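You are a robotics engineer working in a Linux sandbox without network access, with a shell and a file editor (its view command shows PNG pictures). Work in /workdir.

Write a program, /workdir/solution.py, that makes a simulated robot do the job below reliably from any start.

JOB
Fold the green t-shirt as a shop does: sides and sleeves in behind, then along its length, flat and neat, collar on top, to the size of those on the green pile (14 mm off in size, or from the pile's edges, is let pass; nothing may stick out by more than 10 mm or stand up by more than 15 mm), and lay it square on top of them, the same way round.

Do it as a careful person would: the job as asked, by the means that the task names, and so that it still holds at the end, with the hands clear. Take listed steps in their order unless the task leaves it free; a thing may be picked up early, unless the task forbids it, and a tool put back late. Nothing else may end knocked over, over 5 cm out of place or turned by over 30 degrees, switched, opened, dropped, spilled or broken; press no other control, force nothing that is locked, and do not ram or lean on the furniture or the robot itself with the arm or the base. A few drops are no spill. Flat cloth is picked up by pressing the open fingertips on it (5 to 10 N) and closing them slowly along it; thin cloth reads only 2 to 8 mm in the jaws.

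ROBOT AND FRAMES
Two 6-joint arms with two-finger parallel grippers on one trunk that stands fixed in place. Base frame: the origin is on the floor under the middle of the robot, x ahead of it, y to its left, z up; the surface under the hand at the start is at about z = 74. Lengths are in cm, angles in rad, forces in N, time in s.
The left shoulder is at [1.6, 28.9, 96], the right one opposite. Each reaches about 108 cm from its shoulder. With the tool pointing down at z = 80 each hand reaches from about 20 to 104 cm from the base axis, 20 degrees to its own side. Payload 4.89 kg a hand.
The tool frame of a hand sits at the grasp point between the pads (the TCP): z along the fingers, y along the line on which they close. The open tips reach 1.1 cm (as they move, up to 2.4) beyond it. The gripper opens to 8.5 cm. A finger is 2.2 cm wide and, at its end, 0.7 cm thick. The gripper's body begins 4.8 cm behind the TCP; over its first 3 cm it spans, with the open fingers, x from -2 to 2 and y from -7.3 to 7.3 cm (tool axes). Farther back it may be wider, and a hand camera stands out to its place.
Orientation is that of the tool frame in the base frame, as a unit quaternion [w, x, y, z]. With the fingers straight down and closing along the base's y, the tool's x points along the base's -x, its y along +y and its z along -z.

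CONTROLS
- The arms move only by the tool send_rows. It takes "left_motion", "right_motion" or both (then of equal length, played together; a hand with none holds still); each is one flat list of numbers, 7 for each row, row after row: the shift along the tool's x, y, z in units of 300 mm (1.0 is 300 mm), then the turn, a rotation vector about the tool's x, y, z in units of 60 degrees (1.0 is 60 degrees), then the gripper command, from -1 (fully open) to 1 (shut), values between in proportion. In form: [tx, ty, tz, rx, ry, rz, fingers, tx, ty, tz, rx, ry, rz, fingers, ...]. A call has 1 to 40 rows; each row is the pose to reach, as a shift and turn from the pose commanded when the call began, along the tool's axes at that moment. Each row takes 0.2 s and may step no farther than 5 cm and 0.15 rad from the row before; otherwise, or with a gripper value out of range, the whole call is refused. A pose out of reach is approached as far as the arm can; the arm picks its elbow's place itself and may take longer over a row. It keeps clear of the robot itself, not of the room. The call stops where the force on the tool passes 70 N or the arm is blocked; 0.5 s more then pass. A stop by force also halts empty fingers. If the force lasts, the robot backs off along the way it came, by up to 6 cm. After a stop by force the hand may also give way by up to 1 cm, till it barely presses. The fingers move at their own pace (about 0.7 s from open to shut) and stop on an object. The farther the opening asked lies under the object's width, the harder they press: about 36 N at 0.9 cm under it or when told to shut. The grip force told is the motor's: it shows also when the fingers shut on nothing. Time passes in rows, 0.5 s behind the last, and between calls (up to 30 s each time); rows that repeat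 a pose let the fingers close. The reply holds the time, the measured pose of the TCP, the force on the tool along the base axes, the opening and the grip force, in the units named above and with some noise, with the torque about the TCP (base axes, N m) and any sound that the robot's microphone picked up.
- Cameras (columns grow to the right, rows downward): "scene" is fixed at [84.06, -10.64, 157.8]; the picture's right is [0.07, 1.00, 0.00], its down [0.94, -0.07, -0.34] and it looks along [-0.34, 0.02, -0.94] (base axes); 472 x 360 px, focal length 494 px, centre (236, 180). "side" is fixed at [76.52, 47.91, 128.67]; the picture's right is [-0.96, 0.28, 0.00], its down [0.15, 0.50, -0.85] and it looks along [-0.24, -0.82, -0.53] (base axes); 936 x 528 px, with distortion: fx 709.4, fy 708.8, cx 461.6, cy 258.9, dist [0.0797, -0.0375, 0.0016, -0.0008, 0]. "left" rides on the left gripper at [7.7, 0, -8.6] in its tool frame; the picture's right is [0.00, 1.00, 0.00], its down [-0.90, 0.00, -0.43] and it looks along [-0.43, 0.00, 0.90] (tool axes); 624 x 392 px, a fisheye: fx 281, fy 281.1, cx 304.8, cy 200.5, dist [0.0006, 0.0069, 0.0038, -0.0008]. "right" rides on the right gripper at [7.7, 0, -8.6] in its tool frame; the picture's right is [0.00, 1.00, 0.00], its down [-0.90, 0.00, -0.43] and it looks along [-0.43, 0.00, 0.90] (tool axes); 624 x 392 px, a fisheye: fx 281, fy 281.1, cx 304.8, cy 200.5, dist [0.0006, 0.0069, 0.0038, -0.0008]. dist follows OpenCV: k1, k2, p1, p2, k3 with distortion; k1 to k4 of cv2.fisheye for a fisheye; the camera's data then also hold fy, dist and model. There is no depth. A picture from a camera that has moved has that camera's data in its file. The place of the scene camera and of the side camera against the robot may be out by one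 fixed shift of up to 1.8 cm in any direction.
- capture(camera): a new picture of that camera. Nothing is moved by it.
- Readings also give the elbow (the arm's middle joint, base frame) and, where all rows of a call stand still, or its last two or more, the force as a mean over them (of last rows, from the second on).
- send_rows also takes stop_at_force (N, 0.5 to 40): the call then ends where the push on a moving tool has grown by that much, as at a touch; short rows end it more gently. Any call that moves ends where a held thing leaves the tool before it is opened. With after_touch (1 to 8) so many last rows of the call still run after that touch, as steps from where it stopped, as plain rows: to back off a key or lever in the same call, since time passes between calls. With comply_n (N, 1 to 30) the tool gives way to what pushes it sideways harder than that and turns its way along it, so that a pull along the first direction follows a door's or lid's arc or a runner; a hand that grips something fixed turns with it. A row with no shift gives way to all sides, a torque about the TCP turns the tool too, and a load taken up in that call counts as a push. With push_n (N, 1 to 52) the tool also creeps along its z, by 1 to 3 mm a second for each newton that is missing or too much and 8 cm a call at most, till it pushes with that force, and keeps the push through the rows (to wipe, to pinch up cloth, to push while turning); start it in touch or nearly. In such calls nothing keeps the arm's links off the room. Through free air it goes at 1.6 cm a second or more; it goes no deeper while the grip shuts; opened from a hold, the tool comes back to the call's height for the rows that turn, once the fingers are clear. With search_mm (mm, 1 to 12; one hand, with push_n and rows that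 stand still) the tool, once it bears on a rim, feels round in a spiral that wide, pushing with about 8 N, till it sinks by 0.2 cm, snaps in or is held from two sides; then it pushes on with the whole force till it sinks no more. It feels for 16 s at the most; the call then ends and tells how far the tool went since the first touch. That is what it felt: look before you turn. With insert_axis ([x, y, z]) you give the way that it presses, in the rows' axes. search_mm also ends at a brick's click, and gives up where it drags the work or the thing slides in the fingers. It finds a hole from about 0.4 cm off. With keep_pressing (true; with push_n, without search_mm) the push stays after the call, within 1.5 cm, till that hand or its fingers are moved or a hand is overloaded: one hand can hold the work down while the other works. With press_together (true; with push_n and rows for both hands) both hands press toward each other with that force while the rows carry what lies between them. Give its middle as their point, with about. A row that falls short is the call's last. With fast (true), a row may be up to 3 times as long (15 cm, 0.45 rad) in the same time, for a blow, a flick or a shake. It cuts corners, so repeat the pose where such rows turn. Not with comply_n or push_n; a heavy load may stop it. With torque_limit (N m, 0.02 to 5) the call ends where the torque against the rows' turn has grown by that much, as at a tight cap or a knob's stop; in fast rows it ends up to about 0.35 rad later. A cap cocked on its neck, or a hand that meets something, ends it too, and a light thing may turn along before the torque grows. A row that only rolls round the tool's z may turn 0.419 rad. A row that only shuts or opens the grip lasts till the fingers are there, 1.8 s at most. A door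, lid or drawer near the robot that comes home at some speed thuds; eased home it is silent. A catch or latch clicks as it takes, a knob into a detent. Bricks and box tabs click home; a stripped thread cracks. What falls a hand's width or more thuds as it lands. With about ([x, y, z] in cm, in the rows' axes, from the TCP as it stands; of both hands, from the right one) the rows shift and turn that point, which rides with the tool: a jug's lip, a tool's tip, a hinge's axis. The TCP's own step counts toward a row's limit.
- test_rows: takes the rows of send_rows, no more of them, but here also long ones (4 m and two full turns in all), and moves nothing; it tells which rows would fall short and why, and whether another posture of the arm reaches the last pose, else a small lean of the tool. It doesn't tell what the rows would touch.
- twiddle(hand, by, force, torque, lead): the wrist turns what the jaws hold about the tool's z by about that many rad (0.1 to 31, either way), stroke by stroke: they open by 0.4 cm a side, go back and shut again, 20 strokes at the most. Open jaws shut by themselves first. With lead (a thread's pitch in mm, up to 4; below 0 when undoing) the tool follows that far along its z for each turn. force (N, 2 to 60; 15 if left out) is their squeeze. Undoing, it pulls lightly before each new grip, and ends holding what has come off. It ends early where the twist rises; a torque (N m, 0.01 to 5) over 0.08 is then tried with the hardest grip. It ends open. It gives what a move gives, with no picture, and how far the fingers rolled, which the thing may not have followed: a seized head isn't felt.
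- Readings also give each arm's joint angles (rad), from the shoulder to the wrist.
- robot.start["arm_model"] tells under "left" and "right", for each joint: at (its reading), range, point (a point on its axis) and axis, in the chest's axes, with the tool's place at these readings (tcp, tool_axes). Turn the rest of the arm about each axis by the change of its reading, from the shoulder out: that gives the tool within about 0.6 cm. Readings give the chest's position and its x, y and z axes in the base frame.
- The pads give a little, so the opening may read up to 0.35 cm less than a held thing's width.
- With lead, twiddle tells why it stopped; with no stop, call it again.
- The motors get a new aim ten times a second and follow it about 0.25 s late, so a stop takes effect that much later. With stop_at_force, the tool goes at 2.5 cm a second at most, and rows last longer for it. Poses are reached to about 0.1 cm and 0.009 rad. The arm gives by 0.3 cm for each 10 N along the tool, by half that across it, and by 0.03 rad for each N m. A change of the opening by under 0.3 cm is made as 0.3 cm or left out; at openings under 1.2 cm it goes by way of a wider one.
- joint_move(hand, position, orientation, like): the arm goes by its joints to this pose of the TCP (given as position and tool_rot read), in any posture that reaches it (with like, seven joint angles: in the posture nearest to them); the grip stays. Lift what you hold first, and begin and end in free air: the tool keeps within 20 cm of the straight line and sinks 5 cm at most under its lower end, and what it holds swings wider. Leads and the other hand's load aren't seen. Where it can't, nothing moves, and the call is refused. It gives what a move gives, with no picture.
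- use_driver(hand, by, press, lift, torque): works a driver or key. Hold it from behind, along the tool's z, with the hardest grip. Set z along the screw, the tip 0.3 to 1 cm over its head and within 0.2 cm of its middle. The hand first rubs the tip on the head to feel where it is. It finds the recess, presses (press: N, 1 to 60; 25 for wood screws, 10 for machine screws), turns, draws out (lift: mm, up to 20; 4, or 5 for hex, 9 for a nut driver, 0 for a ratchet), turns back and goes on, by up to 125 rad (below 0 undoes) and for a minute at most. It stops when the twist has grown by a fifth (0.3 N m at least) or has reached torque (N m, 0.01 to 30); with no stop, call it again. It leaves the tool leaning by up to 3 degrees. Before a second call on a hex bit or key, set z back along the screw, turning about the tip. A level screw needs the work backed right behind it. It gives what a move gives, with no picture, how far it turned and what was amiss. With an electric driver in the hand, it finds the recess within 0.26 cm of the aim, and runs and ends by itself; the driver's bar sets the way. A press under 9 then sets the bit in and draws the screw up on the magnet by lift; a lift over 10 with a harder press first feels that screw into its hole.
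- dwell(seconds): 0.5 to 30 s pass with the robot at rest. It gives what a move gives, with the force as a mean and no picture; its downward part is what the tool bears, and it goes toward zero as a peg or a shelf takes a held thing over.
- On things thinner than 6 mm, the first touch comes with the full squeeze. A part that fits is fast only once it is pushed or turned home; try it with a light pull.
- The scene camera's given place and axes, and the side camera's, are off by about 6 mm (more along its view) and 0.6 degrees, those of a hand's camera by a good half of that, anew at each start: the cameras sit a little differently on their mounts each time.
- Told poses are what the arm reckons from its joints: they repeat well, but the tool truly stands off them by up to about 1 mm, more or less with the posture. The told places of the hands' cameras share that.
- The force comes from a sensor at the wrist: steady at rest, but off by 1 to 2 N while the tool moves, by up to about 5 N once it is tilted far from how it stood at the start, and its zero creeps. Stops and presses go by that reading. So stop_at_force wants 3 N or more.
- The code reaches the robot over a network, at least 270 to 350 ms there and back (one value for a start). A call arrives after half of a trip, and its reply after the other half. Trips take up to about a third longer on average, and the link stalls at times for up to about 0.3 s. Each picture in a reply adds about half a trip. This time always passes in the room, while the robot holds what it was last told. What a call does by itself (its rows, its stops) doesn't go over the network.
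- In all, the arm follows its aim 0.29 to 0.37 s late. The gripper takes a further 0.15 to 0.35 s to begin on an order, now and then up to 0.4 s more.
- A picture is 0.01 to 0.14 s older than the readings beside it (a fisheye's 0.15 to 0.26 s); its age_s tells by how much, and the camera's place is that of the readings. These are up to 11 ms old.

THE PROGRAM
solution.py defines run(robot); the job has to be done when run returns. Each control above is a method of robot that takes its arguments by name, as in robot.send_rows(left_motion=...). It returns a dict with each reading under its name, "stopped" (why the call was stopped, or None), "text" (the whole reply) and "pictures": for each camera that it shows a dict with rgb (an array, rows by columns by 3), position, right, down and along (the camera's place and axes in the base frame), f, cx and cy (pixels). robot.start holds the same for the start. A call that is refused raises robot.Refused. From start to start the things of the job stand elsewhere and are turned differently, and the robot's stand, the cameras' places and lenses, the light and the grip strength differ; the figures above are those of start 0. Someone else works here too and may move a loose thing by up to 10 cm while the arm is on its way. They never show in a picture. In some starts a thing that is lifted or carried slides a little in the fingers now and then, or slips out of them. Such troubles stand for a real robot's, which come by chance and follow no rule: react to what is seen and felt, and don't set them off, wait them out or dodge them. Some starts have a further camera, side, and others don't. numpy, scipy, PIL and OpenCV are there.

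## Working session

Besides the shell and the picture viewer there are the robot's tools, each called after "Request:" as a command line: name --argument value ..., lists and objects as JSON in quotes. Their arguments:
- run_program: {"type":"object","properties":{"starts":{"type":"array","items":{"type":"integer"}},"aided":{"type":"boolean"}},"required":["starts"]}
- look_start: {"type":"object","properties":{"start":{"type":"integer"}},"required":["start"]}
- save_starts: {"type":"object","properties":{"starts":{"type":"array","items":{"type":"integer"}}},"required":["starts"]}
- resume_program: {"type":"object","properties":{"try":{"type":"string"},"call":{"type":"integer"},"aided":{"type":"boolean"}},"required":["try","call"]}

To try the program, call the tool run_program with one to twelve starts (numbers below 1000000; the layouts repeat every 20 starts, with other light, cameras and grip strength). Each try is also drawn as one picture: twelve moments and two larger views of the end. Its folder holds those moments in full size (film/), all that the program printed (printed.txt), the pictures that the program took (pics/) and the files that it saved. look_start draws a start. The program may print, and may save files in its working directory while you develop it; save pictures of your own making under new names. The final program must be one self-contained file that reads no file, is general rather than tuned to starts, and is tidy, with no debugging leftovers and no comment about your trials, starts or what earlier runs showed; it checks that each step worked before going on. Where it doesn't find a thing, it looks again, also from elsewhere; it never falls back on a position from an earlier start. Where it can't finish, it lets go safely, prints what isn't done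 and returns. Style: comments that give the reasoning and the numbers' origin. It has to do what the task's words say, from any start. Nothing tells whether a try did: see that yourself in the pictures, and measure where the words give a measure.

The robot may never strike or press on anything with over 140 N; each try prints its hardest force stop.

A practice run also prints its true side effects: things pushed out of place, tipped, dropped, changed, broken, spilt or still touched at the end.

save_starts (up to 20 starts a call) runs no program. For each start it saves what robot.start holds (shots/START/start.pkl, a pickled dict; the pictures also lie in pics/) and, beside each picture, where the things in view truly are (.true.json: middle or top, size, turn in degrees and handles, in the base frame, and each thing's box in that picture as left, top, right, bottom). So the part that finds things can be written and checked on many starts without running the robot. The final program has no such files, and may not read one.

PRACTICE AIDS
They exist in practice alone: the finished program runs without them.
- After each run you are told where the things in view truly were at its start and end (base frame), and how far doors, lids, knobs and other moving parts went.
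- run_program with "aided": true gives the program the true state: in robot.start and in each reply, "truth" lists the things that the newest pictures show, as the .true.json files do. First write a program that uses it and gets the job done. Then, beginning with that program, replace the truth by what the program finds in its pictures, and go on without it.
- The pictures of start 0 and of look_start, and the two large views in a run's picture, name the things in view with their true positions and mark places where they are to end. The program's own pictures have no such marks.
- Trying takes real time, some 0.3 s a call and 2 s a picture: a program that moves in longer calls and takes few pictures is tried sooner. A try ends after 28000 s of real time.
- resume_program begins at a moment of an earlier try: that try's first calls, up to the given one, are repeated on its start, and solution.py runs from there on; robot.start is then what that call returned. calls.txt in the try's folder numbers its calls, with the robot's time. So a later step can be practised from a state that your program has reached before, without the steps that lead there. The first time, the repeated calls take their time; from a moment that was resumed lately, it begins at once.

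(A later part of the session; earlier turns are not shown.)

Request:
resume_program --try "runs/012_start10" --call 74 --aided true

```text
start 10: the program ran to its end; ended at 161 s after 21 calls; force stops 0; side effects: none; picture: runs/013_start10/film.png
truly, at the start (base frame, cm): green t-shirt middle [58.3, -1.8, 74.2], its own corners (two of the hem, then the upper outer ends) [[39.4, 10.8, 74.2], [40.7, -16.1, 74.4], [68.0, -22.3, 74.3], [66.0, 19.5, 74.3]], the middle of its top edge [74.3, -1.0, 74.2], 100% lying open; duster middle [61.2, 38.0, 75.8], its own corners [[58.7, 49.2, 74.5], [60.5, 39.5, 74.1], [70.2, 29.5, 74.8], [55.1, 40.9, 74.3]], 25% lying open; folded green t-shirt middle [67.9, -34.1, 77.0], turned -85.0 degrees; folded green t-shirt middle [67.7, -33.6, 75.0], turned -88.0 degrees
truly, at the end (base frame, cm): green t-shirt middle [62.4, -21.3, 76.5], its own corners (two of the hem, then the upper outer ends) [[69.7, -15.6, 75.0], [68.7, -22.8, 76.4], [63.4, -21.5, 75.6], [64.2, -20.0, 74.5]], the middle of its top edge [69.8, -21.9, 76.0], 23% lying open; folded green t-shirt middle [67.9, -34.1, 77.0], turned -85.0 degrees; folded green t-shirt middle [67.7, -33.6, 75.0], turned -88.0 degrees; duster middle [61.2, 38.0, 75.8], its own corners [[58.7, 49.2, 74.5], [60.5, 39.5, 74.1], [70.2, 29.5, 74.8], [55.1, 40.9, 74.3]], 25% lying open
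[134.4|0.9] r p[59.99, -12.1, 94.95] cmd[ 60. -12.  95.] F[-0.2, 0.3, 0.1] w4.47 gf0.0 
[138.4|1.7] r p[61.51, -6.61, 77.56] cmd[61.5  -6.63 77.59] F[-1.7, 0.7, 3.3] w4.44 gf0.0 
[140.8|5.0] r p[61.46, -3.65, 77.6] cmd[61.5  -3.63 77.59] F[-0.8, -2.2, 4.6] w4.44 gf0.1 
[144.4|10.7] r p[61.51, -4.87, 76.27] cmd[61.5  -4.98 76.23] F[-1.8, 2.0, 4.9] w0.63 gf21.4 
[148.9|13.5] r p[67.12, -22.26, 83.01] cmd[ 67.34 -23.01  83.37] F[-1.6, 0.3, -0.1] w0.6 gf20.6 stopped in row 12 (right hand): the arm was blocked (forearm on something outside); the commanded pose is now the measured one
[151.2|4.7] r p[66.99, -22.39, 82.89] cmd[ 68.3  -32.88  83.03] F[-1.3, 0.5, -0.2] w0.6 gf20.6 stopped in row 3 (right hand): the arm was blocked (forearm on something outside); the commanded pose is now the measured one
[153.4|4.5] r p[66.88, -22.51, 82.77] cmd[ 68.63 -42.39  80.53] F[-1.8, -0.5, 0.2] w0.6 gf20.4 stopped in row 3 (right hand): the arm was blocked (forearm on something outside); the commanded pose is now the measured one
[155.6|4.4] r p[66.69, -22.57, 82.68] cmd[ 68.84 -44.87  94.24] F[-2.0, 0.3, 0.2] w0.6 gf20.2 stopped in row 3 (right hand): the arm was blocked (forearm on something outside); the commanded pose is now the measured one
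[157.9|7.0] l p[50.03, 39.99, 105.04] cmd[ 50.  40. 105.] F[0.5, 0.4, -0.1] w8.52 gf0.1 r p[50.03, -30.35, 104.87] cmd[ 50. -30. 105.] F[-0.7, -0.1, -0.4] w8.52 gf0.1 
[160.4|0.9] r p[67.84, -33.91, 95.99] cmd[ 68. -34.  96.] F[-1.6, 0.2, 0.0] w8.52 gf0.1 
{'name': 'green t-shirt', 'centre': [62.4, -21.3, 76.5], 'corners': [[58.3, -29.6, 79.5], [69.4, -25.7, 76.1], [68.8, -12.0, 74.2], [54.9, -15.5, 75.1]], 'top_z': 82.8, 'own_corners': [[69.7, -15.6, 75.0], [68.7, -22.8, 76.4], [63.4, -21.5, 75.6], [64.2, -20.0, 74.5]], 'lies_open': 0.23, 'neck': [69.8, -21.9, 76.0]}
```

```bash
cd /workdir; python3 dev/obs.py 4 380 13 last 1,2,3:61,0,75 4,5:65,-15,77 6,7:68,-25,78 8,9,10,11:68,-34,79; tail -1 runs/013*/calls.txt
```

```text
['097_right.png', '102_right.png', '104_right.png', '105_side.png', '108_side.png', '109_right.png', '111_side.png', '112_right.png', '114_side.png', '115_right.png', '119_side.png', '121_right.png']
95 160.7 s capture
```

View /workdir/dev/s.png

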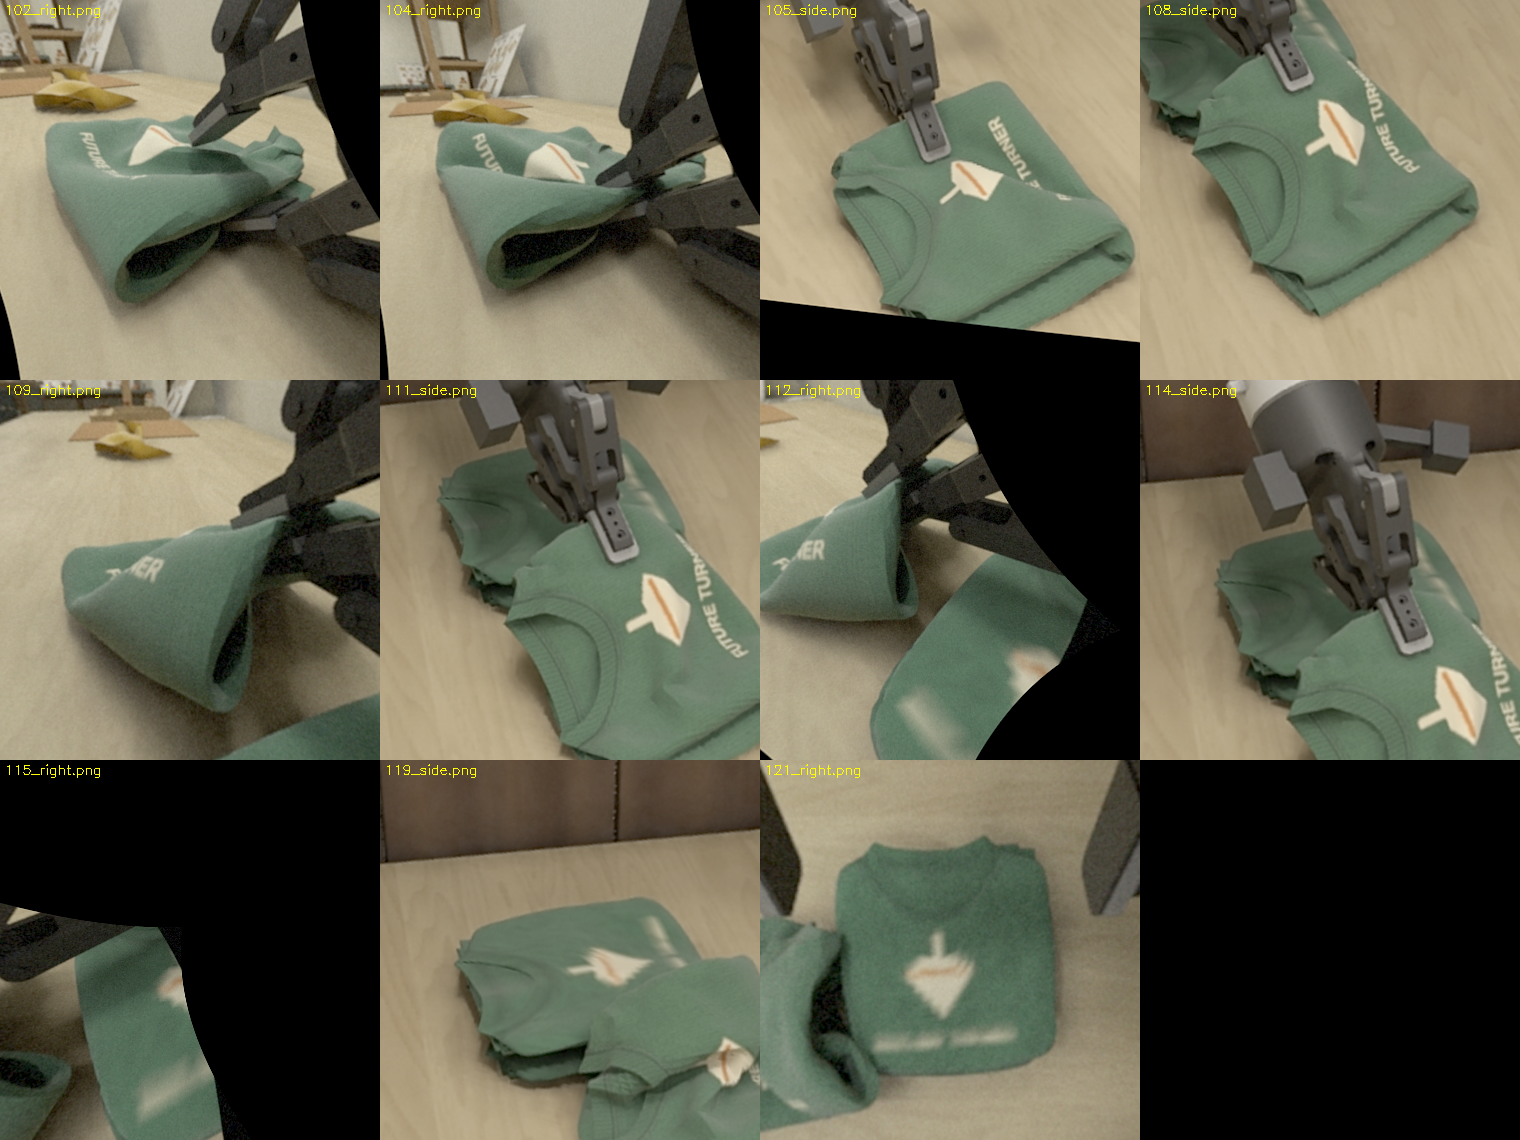

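```bash
cd /workdir; cat dev/lib.py; cat solution.py; ls runs dev
```

```text
import numpy as np, cv2, time
from scipy.spatial.transform import Rotation as Rot, Slerp
HANDS=('left','right')
DOWN=np.diag([-1.,1.,-1.])
def Rz(a): return Rot.from_euler('z',a).as_matrix()
def rotv(axis,a):
    axis=np.asarray(axis,float); return Rot.from_rotvec(axis/np.linalg.norm(axis)*a).as_matrix()
def q2R(q): return Rot.from_quat([q[1],q[2],q[3],q[0]]).as_matrix()
def R2q(R):
    x,y,z,w=Rot.from_matrix(R).as_quat(); return [w,x,y,z]
def gcmd(w): return float(np.clip(1-2*w/8.5,-1,1))
def project(c,P):
    P=np.asarray(P,float); d=P-np.asarray(c['position'])
    x=d@np.asarray(c['right']); y=d@np.asarray(c['down']); z=d@np.asarray(c['along'])
    f=c['f']; fy=c.get('fy',f)
    if c.get('model')=='fisheye':
        r=np.hypot(x,y)+1e-9; t=np.arctan2(r,z); k=c['dist']
        td=t*(1+k[0]*t**2+k[1]*t**4+k[2]*t**6+k[3]*t**8)
        u=x/r*td; v=y/r*td
    else:
        u=x/z; v=y/z
        if c.get('dist') is not None:
            k1,k2,p1,p2,k3=c['dist']; r2=u*u+v*v; s=1+k1*r2+k2*r2**2+k3*r2**3
            u,v=u*s+2*p1*u*v+p2*(r2+2*u*u), v*s+p1*(r2+2*v*v)+2*p2*u*v
    return np.stack([c['cx']+f*u,c['cy']+fy*v],-1)
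def ortho(c,z,x0,x1,y0,y1,res=0.1):
    xs=np.arange(x1,x0,-res); ys=np.arange(y1,y0,-res)
    X,Y=np.meshgrid(xs,ys,indexing='ij')
    uv=project(c,np.stack([X,Y,np.full_like(X,z)],-1)).astype(np.float32)
    return cv2.remap(np.ascontiguousarray(c['rgb']),uv[...,0],uv[...,1],cv2.INTER_CUBIC)
class Bot:
    def __init__(s,robot):
        s.r=robot; s.p={}; s.R={}; s.g={}; s.last=robot.start; s.sync(robot.start); s.n=0
        for h in HANDS: s.g[h]=robot.start[h+'_width'] if robot.start[h+'_finger_force']<5 else 0
    def sync(s,rep,hands=HANDS):
        for h in hands:
            s.p[h]=np.array(rep[h+'_position'],float); s.R[h]=q2R(rep[h+'_tool_rot'])
    def rows(s,h,path):
        out=[]
        for p,R,g in path:
            out+=list(s.R[h].T@(p-s.p[h])/30)+list(Rot.from_matrix(s.R[h].T@R).as_rotvec()/(np.pi/3))+[gcmd(g)]
        return [float(v) for v in out]
    def play(s,paths,resync=False,**kw):
        n=len(next(iter(paths.values())))
        for i in range(0,n,40):
            a={h+'_motion':s.rows(h,P[i:i+40]) for h,P in paths.items()}
            t=time.time()
            rep=s.r.send_rows(**a,**kw); s.last=rep; s.n+=1
            for h,P in paths.items():
                s.p[h],s.R[h],s.g[h]=P[i:i+40][-1]
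            s.log(rep,paths,time.time()-t)
            if rep['stopped'] or resync:
                s.sync(rep,paths)
                if rep['stopped']: break
        return rep
    def log(s,rep,hands,dt=0):
        print(f"[{rep['time_s']:.1f}|{dt:.1f}]",*[f"{h[0]} p{rep[h+'_position']} cmd{np.round(s.p[h],2)} F{rep[h+'_wrist_force']} w{rep[h+'_width']} gf{rep[h+'_finger_force']}" for h in hands],rep['stopped'] or '',flush=True)
    def line(s,goals,step=4.,rstep=0.13,n=None,start=None):
        G={}
        m=1
        for h,(p,R,g) in goals.items():
            p0,R0,g0=start[h] if start else (s.p[h],s.R[h],s.g[h])
            p=p0 if p is None else np.asarray(p,float); R=R0 if R is None else R; g=g0 if g is None else g
            rv=Rot.from_matrix(R0.T@R).as_rotvec()
            G[h]=(p0,R0,g0,p,rv,g)
            m=max(m,int(np.ceil(np.linalg.norm(p-p0)/step)),int(np.ceil(np.linalg.norm(rv)/rstep)))
        m=max(m,n or 1)
        return {h:[(p0+(p-p0)*t,R0@Rot.from_rotvec(rv*t).as_matrix(),g0+(g-g0)*t) for t in np.arange(1,m+1)/m] for h,(p0,R0,g0,p,rv,g) in G.items()}
    def go(s,step=4.,n=None,rstep=0.13,kw={},resync=False,**goals):
        return s.play(s.line(goals,step,rstep,n),resync=resync,**kw)
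    def cap(s,cam):
        rep=s.r.capture(camera=cam); s.last=rep
        return rep['pictures'][cam]
def loadpic(path):
    import json
    c=json.load(open(path[:-4]+'.json')); c['rgb']=cv2.imread(path)[:,:,::-1].copy()
    return c
def ortho2(c,z,o,yaw,ha,hb,res=0.1):
    "picture up = direction yaw; returns image, centre o"
    a=np.arange(ha,-ha,-res); bb=np.arange(hb,-hb,-res)
    A,B=np.meshgrid(a,bb,indexing='ij')
    X=o[0]+A*np.cos(yaw)-B*np.sin(yaw); Y=o[1]+A*np.sin(yaw)+B*np.cos(yaw)
    uv=project(c,np.stack([X,Y,np.full_like(X,z)],-1)).astype(np.float32)
    return cv2.remap(np.ascontiguousarray(c['rgb']),uv[...,0],uv[...,1],cv2.INTER_CUBIC)
def grid(im,ha,hb,res,step=5):
    im=im.copy()
    for a in np.arange(-50,51,step):
        r=int(round((ha-a)/res)); c=int(round((hb-a)/res))
        ov=im.copy()
        cv2.line(ov,(0,r),(im.shape[1],r),(255,255,0),1); cv2.line(ov,(c,0),(c,im.shape[0]),(255,255,0),1)
        im=cv2.addWeighted(ov,0.35,im,0.65,0)
        cv2.putText(im,str(a),(2,r-2),0,0.4,(255,0,0),1); cv2.putText(im,str(a),(c+2,12),0,0.4,(255,0,0),1)
    return im
TIP=2.38
TZ=74.05
def u2(a): return np.array([np.cos(a),np.sin(a),0.])
UP=np.array([0,0,1.])
def ori(yaw,lean=None,ang=0):
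    "yaw: turn about the vertical from DOWN (0: closes along y, camera toward robot); hand body leans toward horizontal direction lean by ang deg"
    R=Rz(yaw)@DOWN
    if lean is not None and ang: R=rotv(np.cross(UP,lean),np.radians(ang))@R
    return R
def tcp(tip,R): return np.asarray(tip,float)-TIP*R[:,2]
def tipof(b,h): return b.p[h]+TIP*b.R[h][:,2]
def shirt_frame(sh):
    oc=np.array(sh['own_corners']); o=(oc[0]+oc[1])/2; d=np.array(sh['neck'])-o
    return o,np.arctan2(d[1],d[0])
def F(o,yaw): return lambda s,t,z=0: np.array([o[0],o[1],TZ])+s*u2(yaw)+t*u2(yaw+np.pi/2)+z*UP
def through(b,ways,step=2.,rstep=0.12):
    "ways: list of {hand:(tip,R,g)}"
    cur={h:(b.p[h],b.R[h],b.g[h]) for h in ways[0]}; out={h:[] for h in ways[0]}
    for w in ways:
        w=dict(w); st=w.pop('step',step); n=w.pop('n',None)
        seg=b.line({h:(tcp(t,R),R,g) for h,(t,R,g) in w.items()},st,rstep,n,cur)
        for h in seg: out[h]+=seg[h]; cur[h]=seg[h][-1]
    return out
def move(b,ways,step=2.,rstep=0.12,resync=False,**kw):
    ways=[dict(w) for w in ways]
    hs=[h for h in ways[0] if h in HANDS]
    cur={h:(b.p[h],b.R[h],b.g[h]) for h in hs}; out={h:[] for h in hs}
    for w in ways:
        st=w.pop('step',step); n=w.pop('n',None)
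        seg=b.line({h:(tcp(t,R),R,g) for h,(t,R,g) in w.items()},st,rstep,n,cur)
        for h in seg: out[h]+=seg[h]; cur[h]=seg[h][-1]
    return b.play(out,resync=resync,**kw)
def truth(rep):
    T={}
    for t in rep.get('truth',[]): T.setdefault(t['name'],t)
    return T
def look(b,h,x,y,z=104,yaw=0,name=None):
    R=ori(yaw,u2(yaw),25)
    b.go(**{h:(np.array([x,y,z]),R,8.5)},step=4.5,rstep=0.145)
    return b.cap(h)
def settle(b,hs=HANDS):
    b.sync(b.last,hs)
def pinch(b,spec,W=3.0,force=7,shift=1.0,n=6,hover=7):
    "spec: hand:(inner finger point, outward dir, R)"
    c={h:p+d*W/2 for h,(p,d,R) in spec.items()}
    move(b,[{h:(c[h]+UP*hover,spec[h][2],W) for h in spec},{h:(c[h]+UP*0.7,spec[h][2],W) for h in spec}],step=4.5,rstep=0.145)
    b.go(**{h:(None,None,W) for h in spec},n=7,kw=dict(push_n=force),resync=True)
    b.go(**{h:(b.p[h]-spec[h][1]*(W/2-0.15)*shift,None,0) for h in spec},n=n,kw=dict(push_n=force),resync=True)
    for h in spec: b.p[h]=b.p[h]-UP*0.35
def park(b):
    b.go(left=([50,40,105],DOWN,8.5),right=([50,-30,105],DOWN,8.5),step=4.5,rstep=0.145,resync=True)
import sys,os
sys.path.insert(0,'/workdir/dev')
from lib import *
SG={'left':1,'right':-1}
def run(robot):
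    b=Bot(robot)
    out=u2(-np.pi/2); E=np.array([61.5,-5.2,TZ]); L=50; W=4.5
    R=ori(0,out,L)
    yy=-out*np.cos(np.radians(L))+UP*np.sin(np.radians(L))
    tipat=lambda low,W: low+yy*(W/2+0.7)
    b.go(right=(np.array([60,-12,95.]),DOWN,W),left=(np.array([42,-2,86.]),ori(0,u2(np.pi),40),8.5),step=4.5,rstep=0.145) if 0 else b.go(right=(np.array([60,-12,95.]),DOWN,W),step=4.5,rstep=0.145)
    low=E+out*1.5-UP*0.25
    move(b,[{'right':(tipat(E+out*2+UP*6,W),R,W)},{'right':(tipat(low+UP*0.6,W),R,W)},{'step':0.3,'right':(tipat(low,W),R,W)}],step=4.5,rstep=0.145)
    low=low-out*3.0
    move(b,[{'right':(tipat(low,W),R,W)}],step=0.5)
    b.cap('right')
    move(b,[{'right':(tipat(low+UP*0.25,0.3),R,0),'n':8}])
    b.cap('right');b.cap('side')
    p=tipof(b,'right')
    C=np.array([67.9,-34.1,78.]); a=np.radians(5); d=u2(a); o=u2(a-np.pi/2)
    move(b,[{'right':(p+out*3+UP*3+d*1.5,ori(0.2,u2(0.2-np.pi/2),50),0)},{'right':(C-o*13+UP*4,ori(0.3,u2(0.3-np.pi/2),55),0)}])
    b.cap('side');b.cap('right')
    R1=ori(a,o,50)
    move(b,[{'right':(C-o*3+UP*3.5+d*0.5,R1,0)}])
    b.cap('side');b.cap('right')
    move(b,[{'right':(C+o*6.5+UP*1.0,R1,0)}])
    b.cap('side');b.cap('right')
    move(b,[{'right':(C+o*6.5+UP*1.5,R1,2.5)},{'n':2,'right':(C+o*6.5+UP*1.5,R1,2.5)},{'right':(C+o*11+UP*3,R1,2.5)},{'right':(C+o*10+UP*14,ori(a,o,20),2.5)}])
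    park(b);b.cap('side')
    look(b,'right',68,-34,96)
    print(truth(b.last)['green t-shirt'])
dev:
__pycache__
crop.py
g.py
last.sh
lib.py
m_right.png
m_scene.png
m_side.png
mont.py
o1.py
obs.py
ov.py
s.png
sheet.py

runs:
002_start2
003_start10
004_start10
005_start10
006_start10
007_start10
008_start10
009_start10
010_start10
011_start10
012_start10
013_start10
```

View /workdir/start0/pics/000_scene.png

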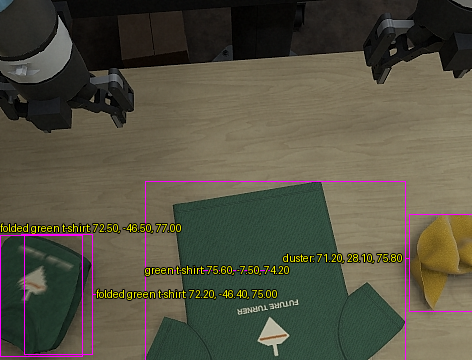

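View /workdir/start0/pics/000_side.png

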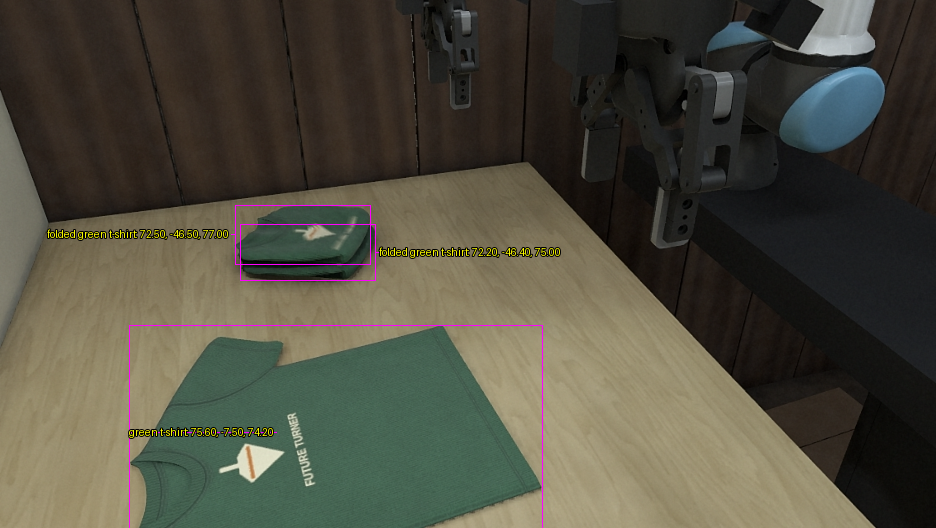

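```bash
cd /workdir; cat dev/last.sh dev/obs.py dev/ov.py dev/sheet.py; ls runs/010_start10 runs/010_start10/pics runs/013_start10/pics | head -80; tail -5 runs/010_start10/printed.txt; cat runs/013_start10/printed.txt
```

```text
#!/bin/bash
# contact sheet of last run's pictures (skips the first ones)
cd /workdir; R=$(ls -d runs/* | tail -1); F=$(ls $R/pics/*.png | grep -v '/000_' | grep -E "${1:-.}"); echo $R $(for f in $F; do basename $f; done)
python3 dev/sheet.py dev/s.png ${2:-3} ${3:-520} $F
import sys,glob,json; sys.path.insert(0,'dev')
from lib import *
# obs.py cols size half  run  num:x,y,z ...   upright virtual view around a 3D point
cols=int(sys.argv[1]); S=int(sys.argv[2]); half=float(sys.argv[3]); run=sys.argv[4]
R=sorted(glob.glob('runs/*'))[-1] if run=='last' else glob.glob(f'runs/{run}*')[0]
fs=[f for f in sorted(glob.glob(R+'/pics/*.png')) if '/000_' not in f]
print([f.split('/')[-1] for f in fs])
ims=[]
for a in sys.argv[5:]:
    ks,r=a.split(':'); P=np.array(list(map(float,r.split(','))))
    for k in ks.split(','):
        f=fs[int(k)]; c=loadpic(f); d=P-np.array(c['position']); d/=np.linalg.norm(d)
        up=UP if abs(d[2])<0.93 else u2(0)
        r_=np.cross(d,up); r_/=np.linalg.norm(r_); dn=np.cross(d,r_)
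        g=np.linspace(-half,half,S); V,U=np.meshgrid(g,g,indexing='ij')
        uv=project(c,P+U[...,None]*r_+V[...,None]*dn).astype(np.float32)
        im=cv2.remap(c['rgb'],uv[...,0],uv[...,1],cv2.INTER_CUBIC)
        im=(255*(im/255)**0.6).astype(np.uint8); cv2.putText(im,f.split('/')[-1],(4,14),0,0.45,(255,255,0)); ims.append(im)
while len(ims)%cols: ims.append(ims[0]*0)
cv2.imwrite('dev/s.png',np.vstack([np.hstack(ims[i:i+cols]) for i in range(0,len(ims),cols)])[:,:,::-1])
import sys; sys.path.insert(0,'dev')
from lib import *
# ov.py x y half z files...
x,y,h,z=map(float,sys.argv[1:5]); fs=sys.argv[5:]
n=len(fs); cols=min(n,3); px={1:700,2:650}.get(n,520)
res=2*h/px
ims=[]
for f in fs:
    im=ortho2(loadpic(f),z,[x,y],0,h,h,res)[:px,:px]
    g=im[...,1].astype(float); im=np.clip(im*(190/np.percentile(g,90)),0,255).astype(np.uint8)
    im=grid(im,h,h,res,5 if h>14 else 2); cv2.putText(im,'/'.join(f.split('/')[1::2]),(30,px-8),0,0.5,(0,0,255),1); ims.append(im)
while len(ims)%cols: ims.append(ims[0]*0)
cv2.imwrite('dev/s.png',np.vstack([np.hstack(ims[i:i+cols]) for i in range(0,len(ims),cols)])[:,:,::-1])
import sys,cv2,numpy as np,glob,os
# usage: sheet.py out cols width files...
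out=sys.argv[1]; cols=int(sys.argv[2]); W=int(sys.argv[3]); fs=sys.argv[4:]
ims=[]
for f in fs:
    im=cv2.imread(f); s=W/im.shape[1]; im=cv2.resize(im,None,fx=s,fy=s,interpolation=cv2.INTER_AREA if s<1 else cv2.INTER_CUBIC)
    im=im[:,:W]
    if im.shape[1]<W: im=np.pad(im,((0,0),(0,W-im.shape[1]),(0,0)))
    g=float(os.environ.get('G',0.75)); im=(255*(im/255.)**g).astype(np.uint8)
    cv2.putText(im,os.path.basename(f)[:-4],(4,16),0,0.5,(0,255,255),1,cv2.LINE_AA); ims.append(im)
rows=[]
for i in range(0,len(ims),cols):
    r=ims[i:i+cols]; H=max(a.shape[0] for a in r)
    r=[np.pad(a,((0,H-a.shape[0]),(0,0),(0,0))) for a in r]+[np.zeros((H,W,3),np.uint8)]*(cols-len(r))
    rows.append(np.hstack(r))
cv2.imwrite(out,np.vstack(rows))
runs/010_start10:
calls.txt
film
film.png
pics
printed.txt
solution.py

runs/010_start10/pics:
093_right.json
093_right.png
098_left.json
098_left.png
100_left.json
100_left.png
103_side.json
103_side.png
104_left.json
104_left.png
106_side.json
106_side.png
109_left.json
109_left.png
111_left.json
111_left.png
113_left.json
113_left.png
115_left.json
115_left.png
118_left.json
118_left.png
120_side.json
120_side.png
122_right.json
122_right.png

runs/013_start10/pics:
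097_right.json
097_right.png
102_right.json
102_right.png
104_right.json
104_right.png
105_side.json
105_side.png
108_side.json
108_side.png
109_right.json
109_right.png
111_side.json
111_side.png
112_right.json
112_right.png
114_side.json
114_side.png
115_right.json
115_right.png
119_side.json
119_side.png
121_right.json
121_right.png
[166.4|8.4] r p[66.04, -34.23, 83.45] cmd[ 66.08 -34.26  83.53] F[1.6, 0.8, 1.5] w0.48 gf28.5 
[168.7|8.5] r p[59.04, -34.86, 80.54] cmd[ 59.11 -34.87  80.53] F[2.8, 0.7, 3.8] w0.48 gf29.2 
[172.3|7.3] r p[52.02, -35.53, 91.43] cmd[ 52.14 -35.48  91.53] F[1.4, 0.8, 1.1] w2.49 gf0.2 
[176.5|1.8] l p[49.98, 39.98, 104.98] cmd[ 50.  40. 105.] F[0.2, 0.2, -0.3] w8.49 gf0.0 r p[49.91, -29.97, 104.93] cmd[ 50. -30. 105.] F[-0.3, 0.2, 0.0] w8.52 gf0.1 
[179.1|1.0] r p[68.07, -34.03, 95.97] cmd[ 68. -34.  96.] F[-0.3, 0.5, -0.7] w8.52 gf0.1 
[134.4|0.9] r p[59.99, -12.1, 94.95] cmd[ 60. -12.  95.] F[-0.2, 0.3, 0.1] w4.47 gf0.0 
[138.4|1.7] r p[61.51, -6.61, 77.56] cmd[61.5  -6.63 77.59] F[-1.7, 0.7, 3.3] w4.44 gf0.0 
[140.8|5.0] r p[61.46, -3.65, 77.6] cmd[61.5  -3.63 77.59] F[-0.8, -2.2, 4.6] w4.44 gf0.1 
[144.4|10.7] r p[61.51, -4.87, 76.27] cmd[61.5  -4.98 76.23] F[-1.8, 2.0, 4.9] w0.63 gf21.4 
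[148.9|13.5] r p[67.12, -22.26, 83.01] cmd[ 67.34 -23.01  83.37] F[-1.6, 0.3, -0.1] w0.6 gf20.6 stopped in row 12 (right hand): the arm was blocked (forearm on something outside); the commanded pose is now the measured one
[151.2|4.7] r p[66.99, -22.39, 82.89] cmd[ 68.3  -32.88  83.03] F[-1.3, 0.5, -0.2] w0.6 gf20.6 stopped in row 3 (right hand): the arm was blocked (forearm on something outside); the commanded pose is now the measured one
[153.4|4.5] r p[66.88, -22.51, 82.77] cmd[ 68.63 -42.39  80.53] F[-1.8, -0.5, 0.2] w0.6 gf20.4 stopped in row 3 (right hand): the arm was blocked (forearm on something outside); the commanded pose is now the measured one
[155.6|4.4] r p[66.69, -22.57, 82.68] cmd[ 68.84 -44.87  94.24] F[-2.0, 0.3, 0.2] w0.6 gf20.2 stopped in row 3 (right hand): the arm was blocked (forearm on something outside); the commanded pose is now the measured one
[157.9|7.0] l p[50.03, 39.99, 105.04] cmd[ 50.  40. 105.] F[0.5, 0.4, -0.1] w8.52 gf0.1 r p[50.03, -30.35, 104.87] cmd[ 50. -30. 105.] F[-0.7, -0.1, -0.4] w8.52 gf0.1 
[160.4|0.9] r p[67.84, -33.91, 95.99] cmd[ 68. -34.  96.] F[-1.6, 0.2, 0.0] w8.52 gf0.1 
{'name': 'green t-shirt', 'centre': [62.4, -21.3, 76.5], 'corners': [[58.3, -29.6, 79.5], [69.4, -25.7, 76.1], [68.8, -12.0, 74.2], [54.9, -15.5, 75.1]], 'top_z': 82.8, 'own_corners': [[69.7, -15.6, 75.0], [68.7, -22.8, 76.4], [63.4, -21.5, 75.6], [64.2, -20.0, 74.5]], 'lies_open': 0.23, 'neck': [69.8, -21.9, 76.0]}
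```

```bash
cd /workdir; python3 -c "
import pickle,json,glob
s=pickle.load(open('shots/10/start.pkl','rb'))
print(json.dumps(s['arm_model']['right']))
print(s.keys())
for i in range(20):
    T={}
    for f in glob.glob(f'shots/{i}/pics/*.true.json'):
        d=json.load(open(f))
        for t in (d if isinstance(d,list) else d.get('things',[])):
            T.setdefault(t['name'],t)
    print(i,{k:(v.get('middle') or v.get('position') or v.get('centre') or v.get('top'),v.get('yaw_deg',v.get('turn_deg'))) for k,v in T.items() if 'green' in k})
print(T)
"
```

```text
{"at": [0.19216, 0.08657, 0.0, 1.86087, 1.94674, 1.57097, 0.19251], "range": [[-2.96706, 2.96706], [-1.65806, 1.95477], [0.0, 0.0], [0.03491, 2.86234], [-1.15192, 4.76475], [-2.96706, 2.96706], [-3.05433, 3.05433]], "point": [[6.0, -42.0, 0.0], [3.36, -28.45, 0.0], [3.36, -28.45, 0.0], [9.47, -40.61, 42.34], [45.25, -33.65, 27.93], [42.83, -21.18, 27.93], [52.64, -19.27, 17.92]], "axis": [[0.0, 0.0, 1.0], [-0.191, 0.9816, 0.0], [0.0, 0.0, 0.0], [-0.191, 0.9816, 0.0], [0.191, -0.9816, 0.0], [-0.9816, -0.191, 0.0007], [-0.0006, -0.0003, -1.0]], "slides": [false, false, false, false, false, false, false], "tcp": [52.63, -19.28, 3.72], "tool_axes": [[-1.0, 0.0002, 0.0006], [0.0002, 1.0, -0.0003], [-0.0006, -0.0003, -1.0]]}
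dict_keys(['stopped', 'text', 'time_s', 'left_position', 'left_tool_rot', 'left_wrist_force', 'left_wrist_torque', 'left_width', 'left_finger_force', 'left_joint angles', 'left_elbow', 'right_position', 'right_tool_rot', 'right_wrist_force', 'right_wrist_torque', 'right_width', 'right_finger_force', 'right_joint angles', 'right_elbow', 'chest position', 'chest axes', 'pictures', 'arm_model'])
0 {'green t-shirt': ([75.6, -7.5, 74.2], None), 'folded green t-shirt': ([72.5, -46.5, 77.0], None)}
1 {'green t-shirt': ([68.5, -0.4, 74.2], None), 'folded green t-shirt': ([70.4, -34.8, 77.0], None)}
2 {'green t-shirt': ([67.5, 0.4, 74.2], None), 'folded green t-shirt': ([48.6, -36.2, 77.0], None)}
3 {'green t-shirt': ([67.7, 3.4, 74.2], None), 'folded green t-shirt': ([45.8, -27.3, 77.0], None)}
4 {'green t-shirt': ([67.1, 0.3, 74.2], None), 'folded green t-shirt': ([57.0, -31.3, 77.0], None)}
5 {'green t-shirt': ([60.2, 0.4, 74.2], None), 'folded green t-shirt': ([69.6, -34.6, 77.0], None)}
6 {'green t-shirt': ([66.8, -2.0, 74.2], None), 'folded green t-shirt': ([50.6, -34.6, 77.0], None)}
7 {'green t-shirt': ([69.1, 1.4, 74.2], None), 'folded green t-shirt': ([64.3, -40.4, 77.0], None)}
8 {'green t-shirt': ([65.2, 2.0, 74.2], None), 'folded green t-shirt': ([70.0, -33.9, 77.0], None)}
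9 {'green t-shirt': ([68.9, 2.0, 74.2], None), 'folded green t-shirt': ([60.8, -38.2, 77.0], None)}
10 {'green t-shirt': ([58.3, -1.8, 74.2], None), 'folded green t-shirt': ([67.9, -34.1, 77.0], None)}
11 {'green t-shirt': ([57.2, 0.2, 74.2], None), 'folded green t-shirt': ([58.6, -36.1, 77.0], None)}
12 {'green t-shirt': ([63.3, -2.5, 74.2], None), 'folded green t-shirt': ([55.4, -39.1, 77.0], None)}
13 {'green t-shirt': ([72.9, -3.8, 74.2], None), 'folded green t-shirt': ([53.1, -33.1, 77.0], None)}
14 {'green t-shirt': ([68.0, 3.3, 74.2], None), 'folded green t-shirt': ([71.2, -33.3, 77.0], None)}
15 {'green t-shirt': ([65.4, 0.5, 74.2], None), 'folded green t-shirt': ([49.7, -36.9, 77.0], None)}
16 {'green t-shirt': ([66.2, -11.4, 74.2], None), 'folded green t-shirt': ([46.9, -41.6, 77.0], None)}
17 {'green t-shirt': ([63.4, -4.8, 74.2], None), 'folded green t-shirt': ([54.5, -29.8, 77.0], None)}
18 {'green t-shirt': ([60.2, 0.8, 74.2], None), 'folded green t-shirt': ([59.4, -32.7, 77.0], None)}
19 {'green t-shirt': ([60.4, -5.7, 74.2], None), 'folded green t-shirt': ([45.5, -32.8, 77.0], None)}
{'green t-shirt': {'name': 'green t-shirt', 'centre': [60.4, -5.7, 74.2], 'corners': [[42.6, -19.7, 74.4], [69.8, -26.3, 74.3], [68.5, 15.5, 74.3], [41.7, 7.2, 74.2]], 'top_z': 74.9, 'own_corners': [[41.7, 7.2, 74.2], [42.6, -19.7, 74.4], [69.8, -26.3, 74.3], [68.5, 15.5, 74.3]], 'lies_open': 1.0, 'neck': [76.4, -5.2, 74.2], 'box': [200, 271, 550, 533]}, 'duster': {'name': 'duster', 'centre': [61.2, 33.1, 75.8], 'corners': [[59.0, 23.6, 77.0], [70.1, 24.6, 74.8], [62.1, 43.6, 74.2], [58.7, 44.2, 74.5]], 'top_z': 79.5, 'own_corners': [[58.7, 44.2, 74.5], [60.5, 34.6, 74.1], [70.1, 24.6, 74.8], [55.1, 35.9, 74.3]], 'lies_open': 0.25}, 'folded green t-shirt': {'name': 'folded green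 t-shirt', 'centre': [45.5, -32.8, 77.0], 'size': [16.3, 17.8, 2.0], 'yaw': -91.0, 'tilt': 0, 'foot_top_z': [76.0, 78.0], 'box': [298, 179, 428, 262]}}
```

```bash
cd /workdir; python3 dev/sheet.py dev/s.png 3 520 runs/010_start10/pics/{103_side,106_side,120_side,122_right}.png runs/013_start10/pics/{105_side,108_side}.png
```

```text
(no output)
```

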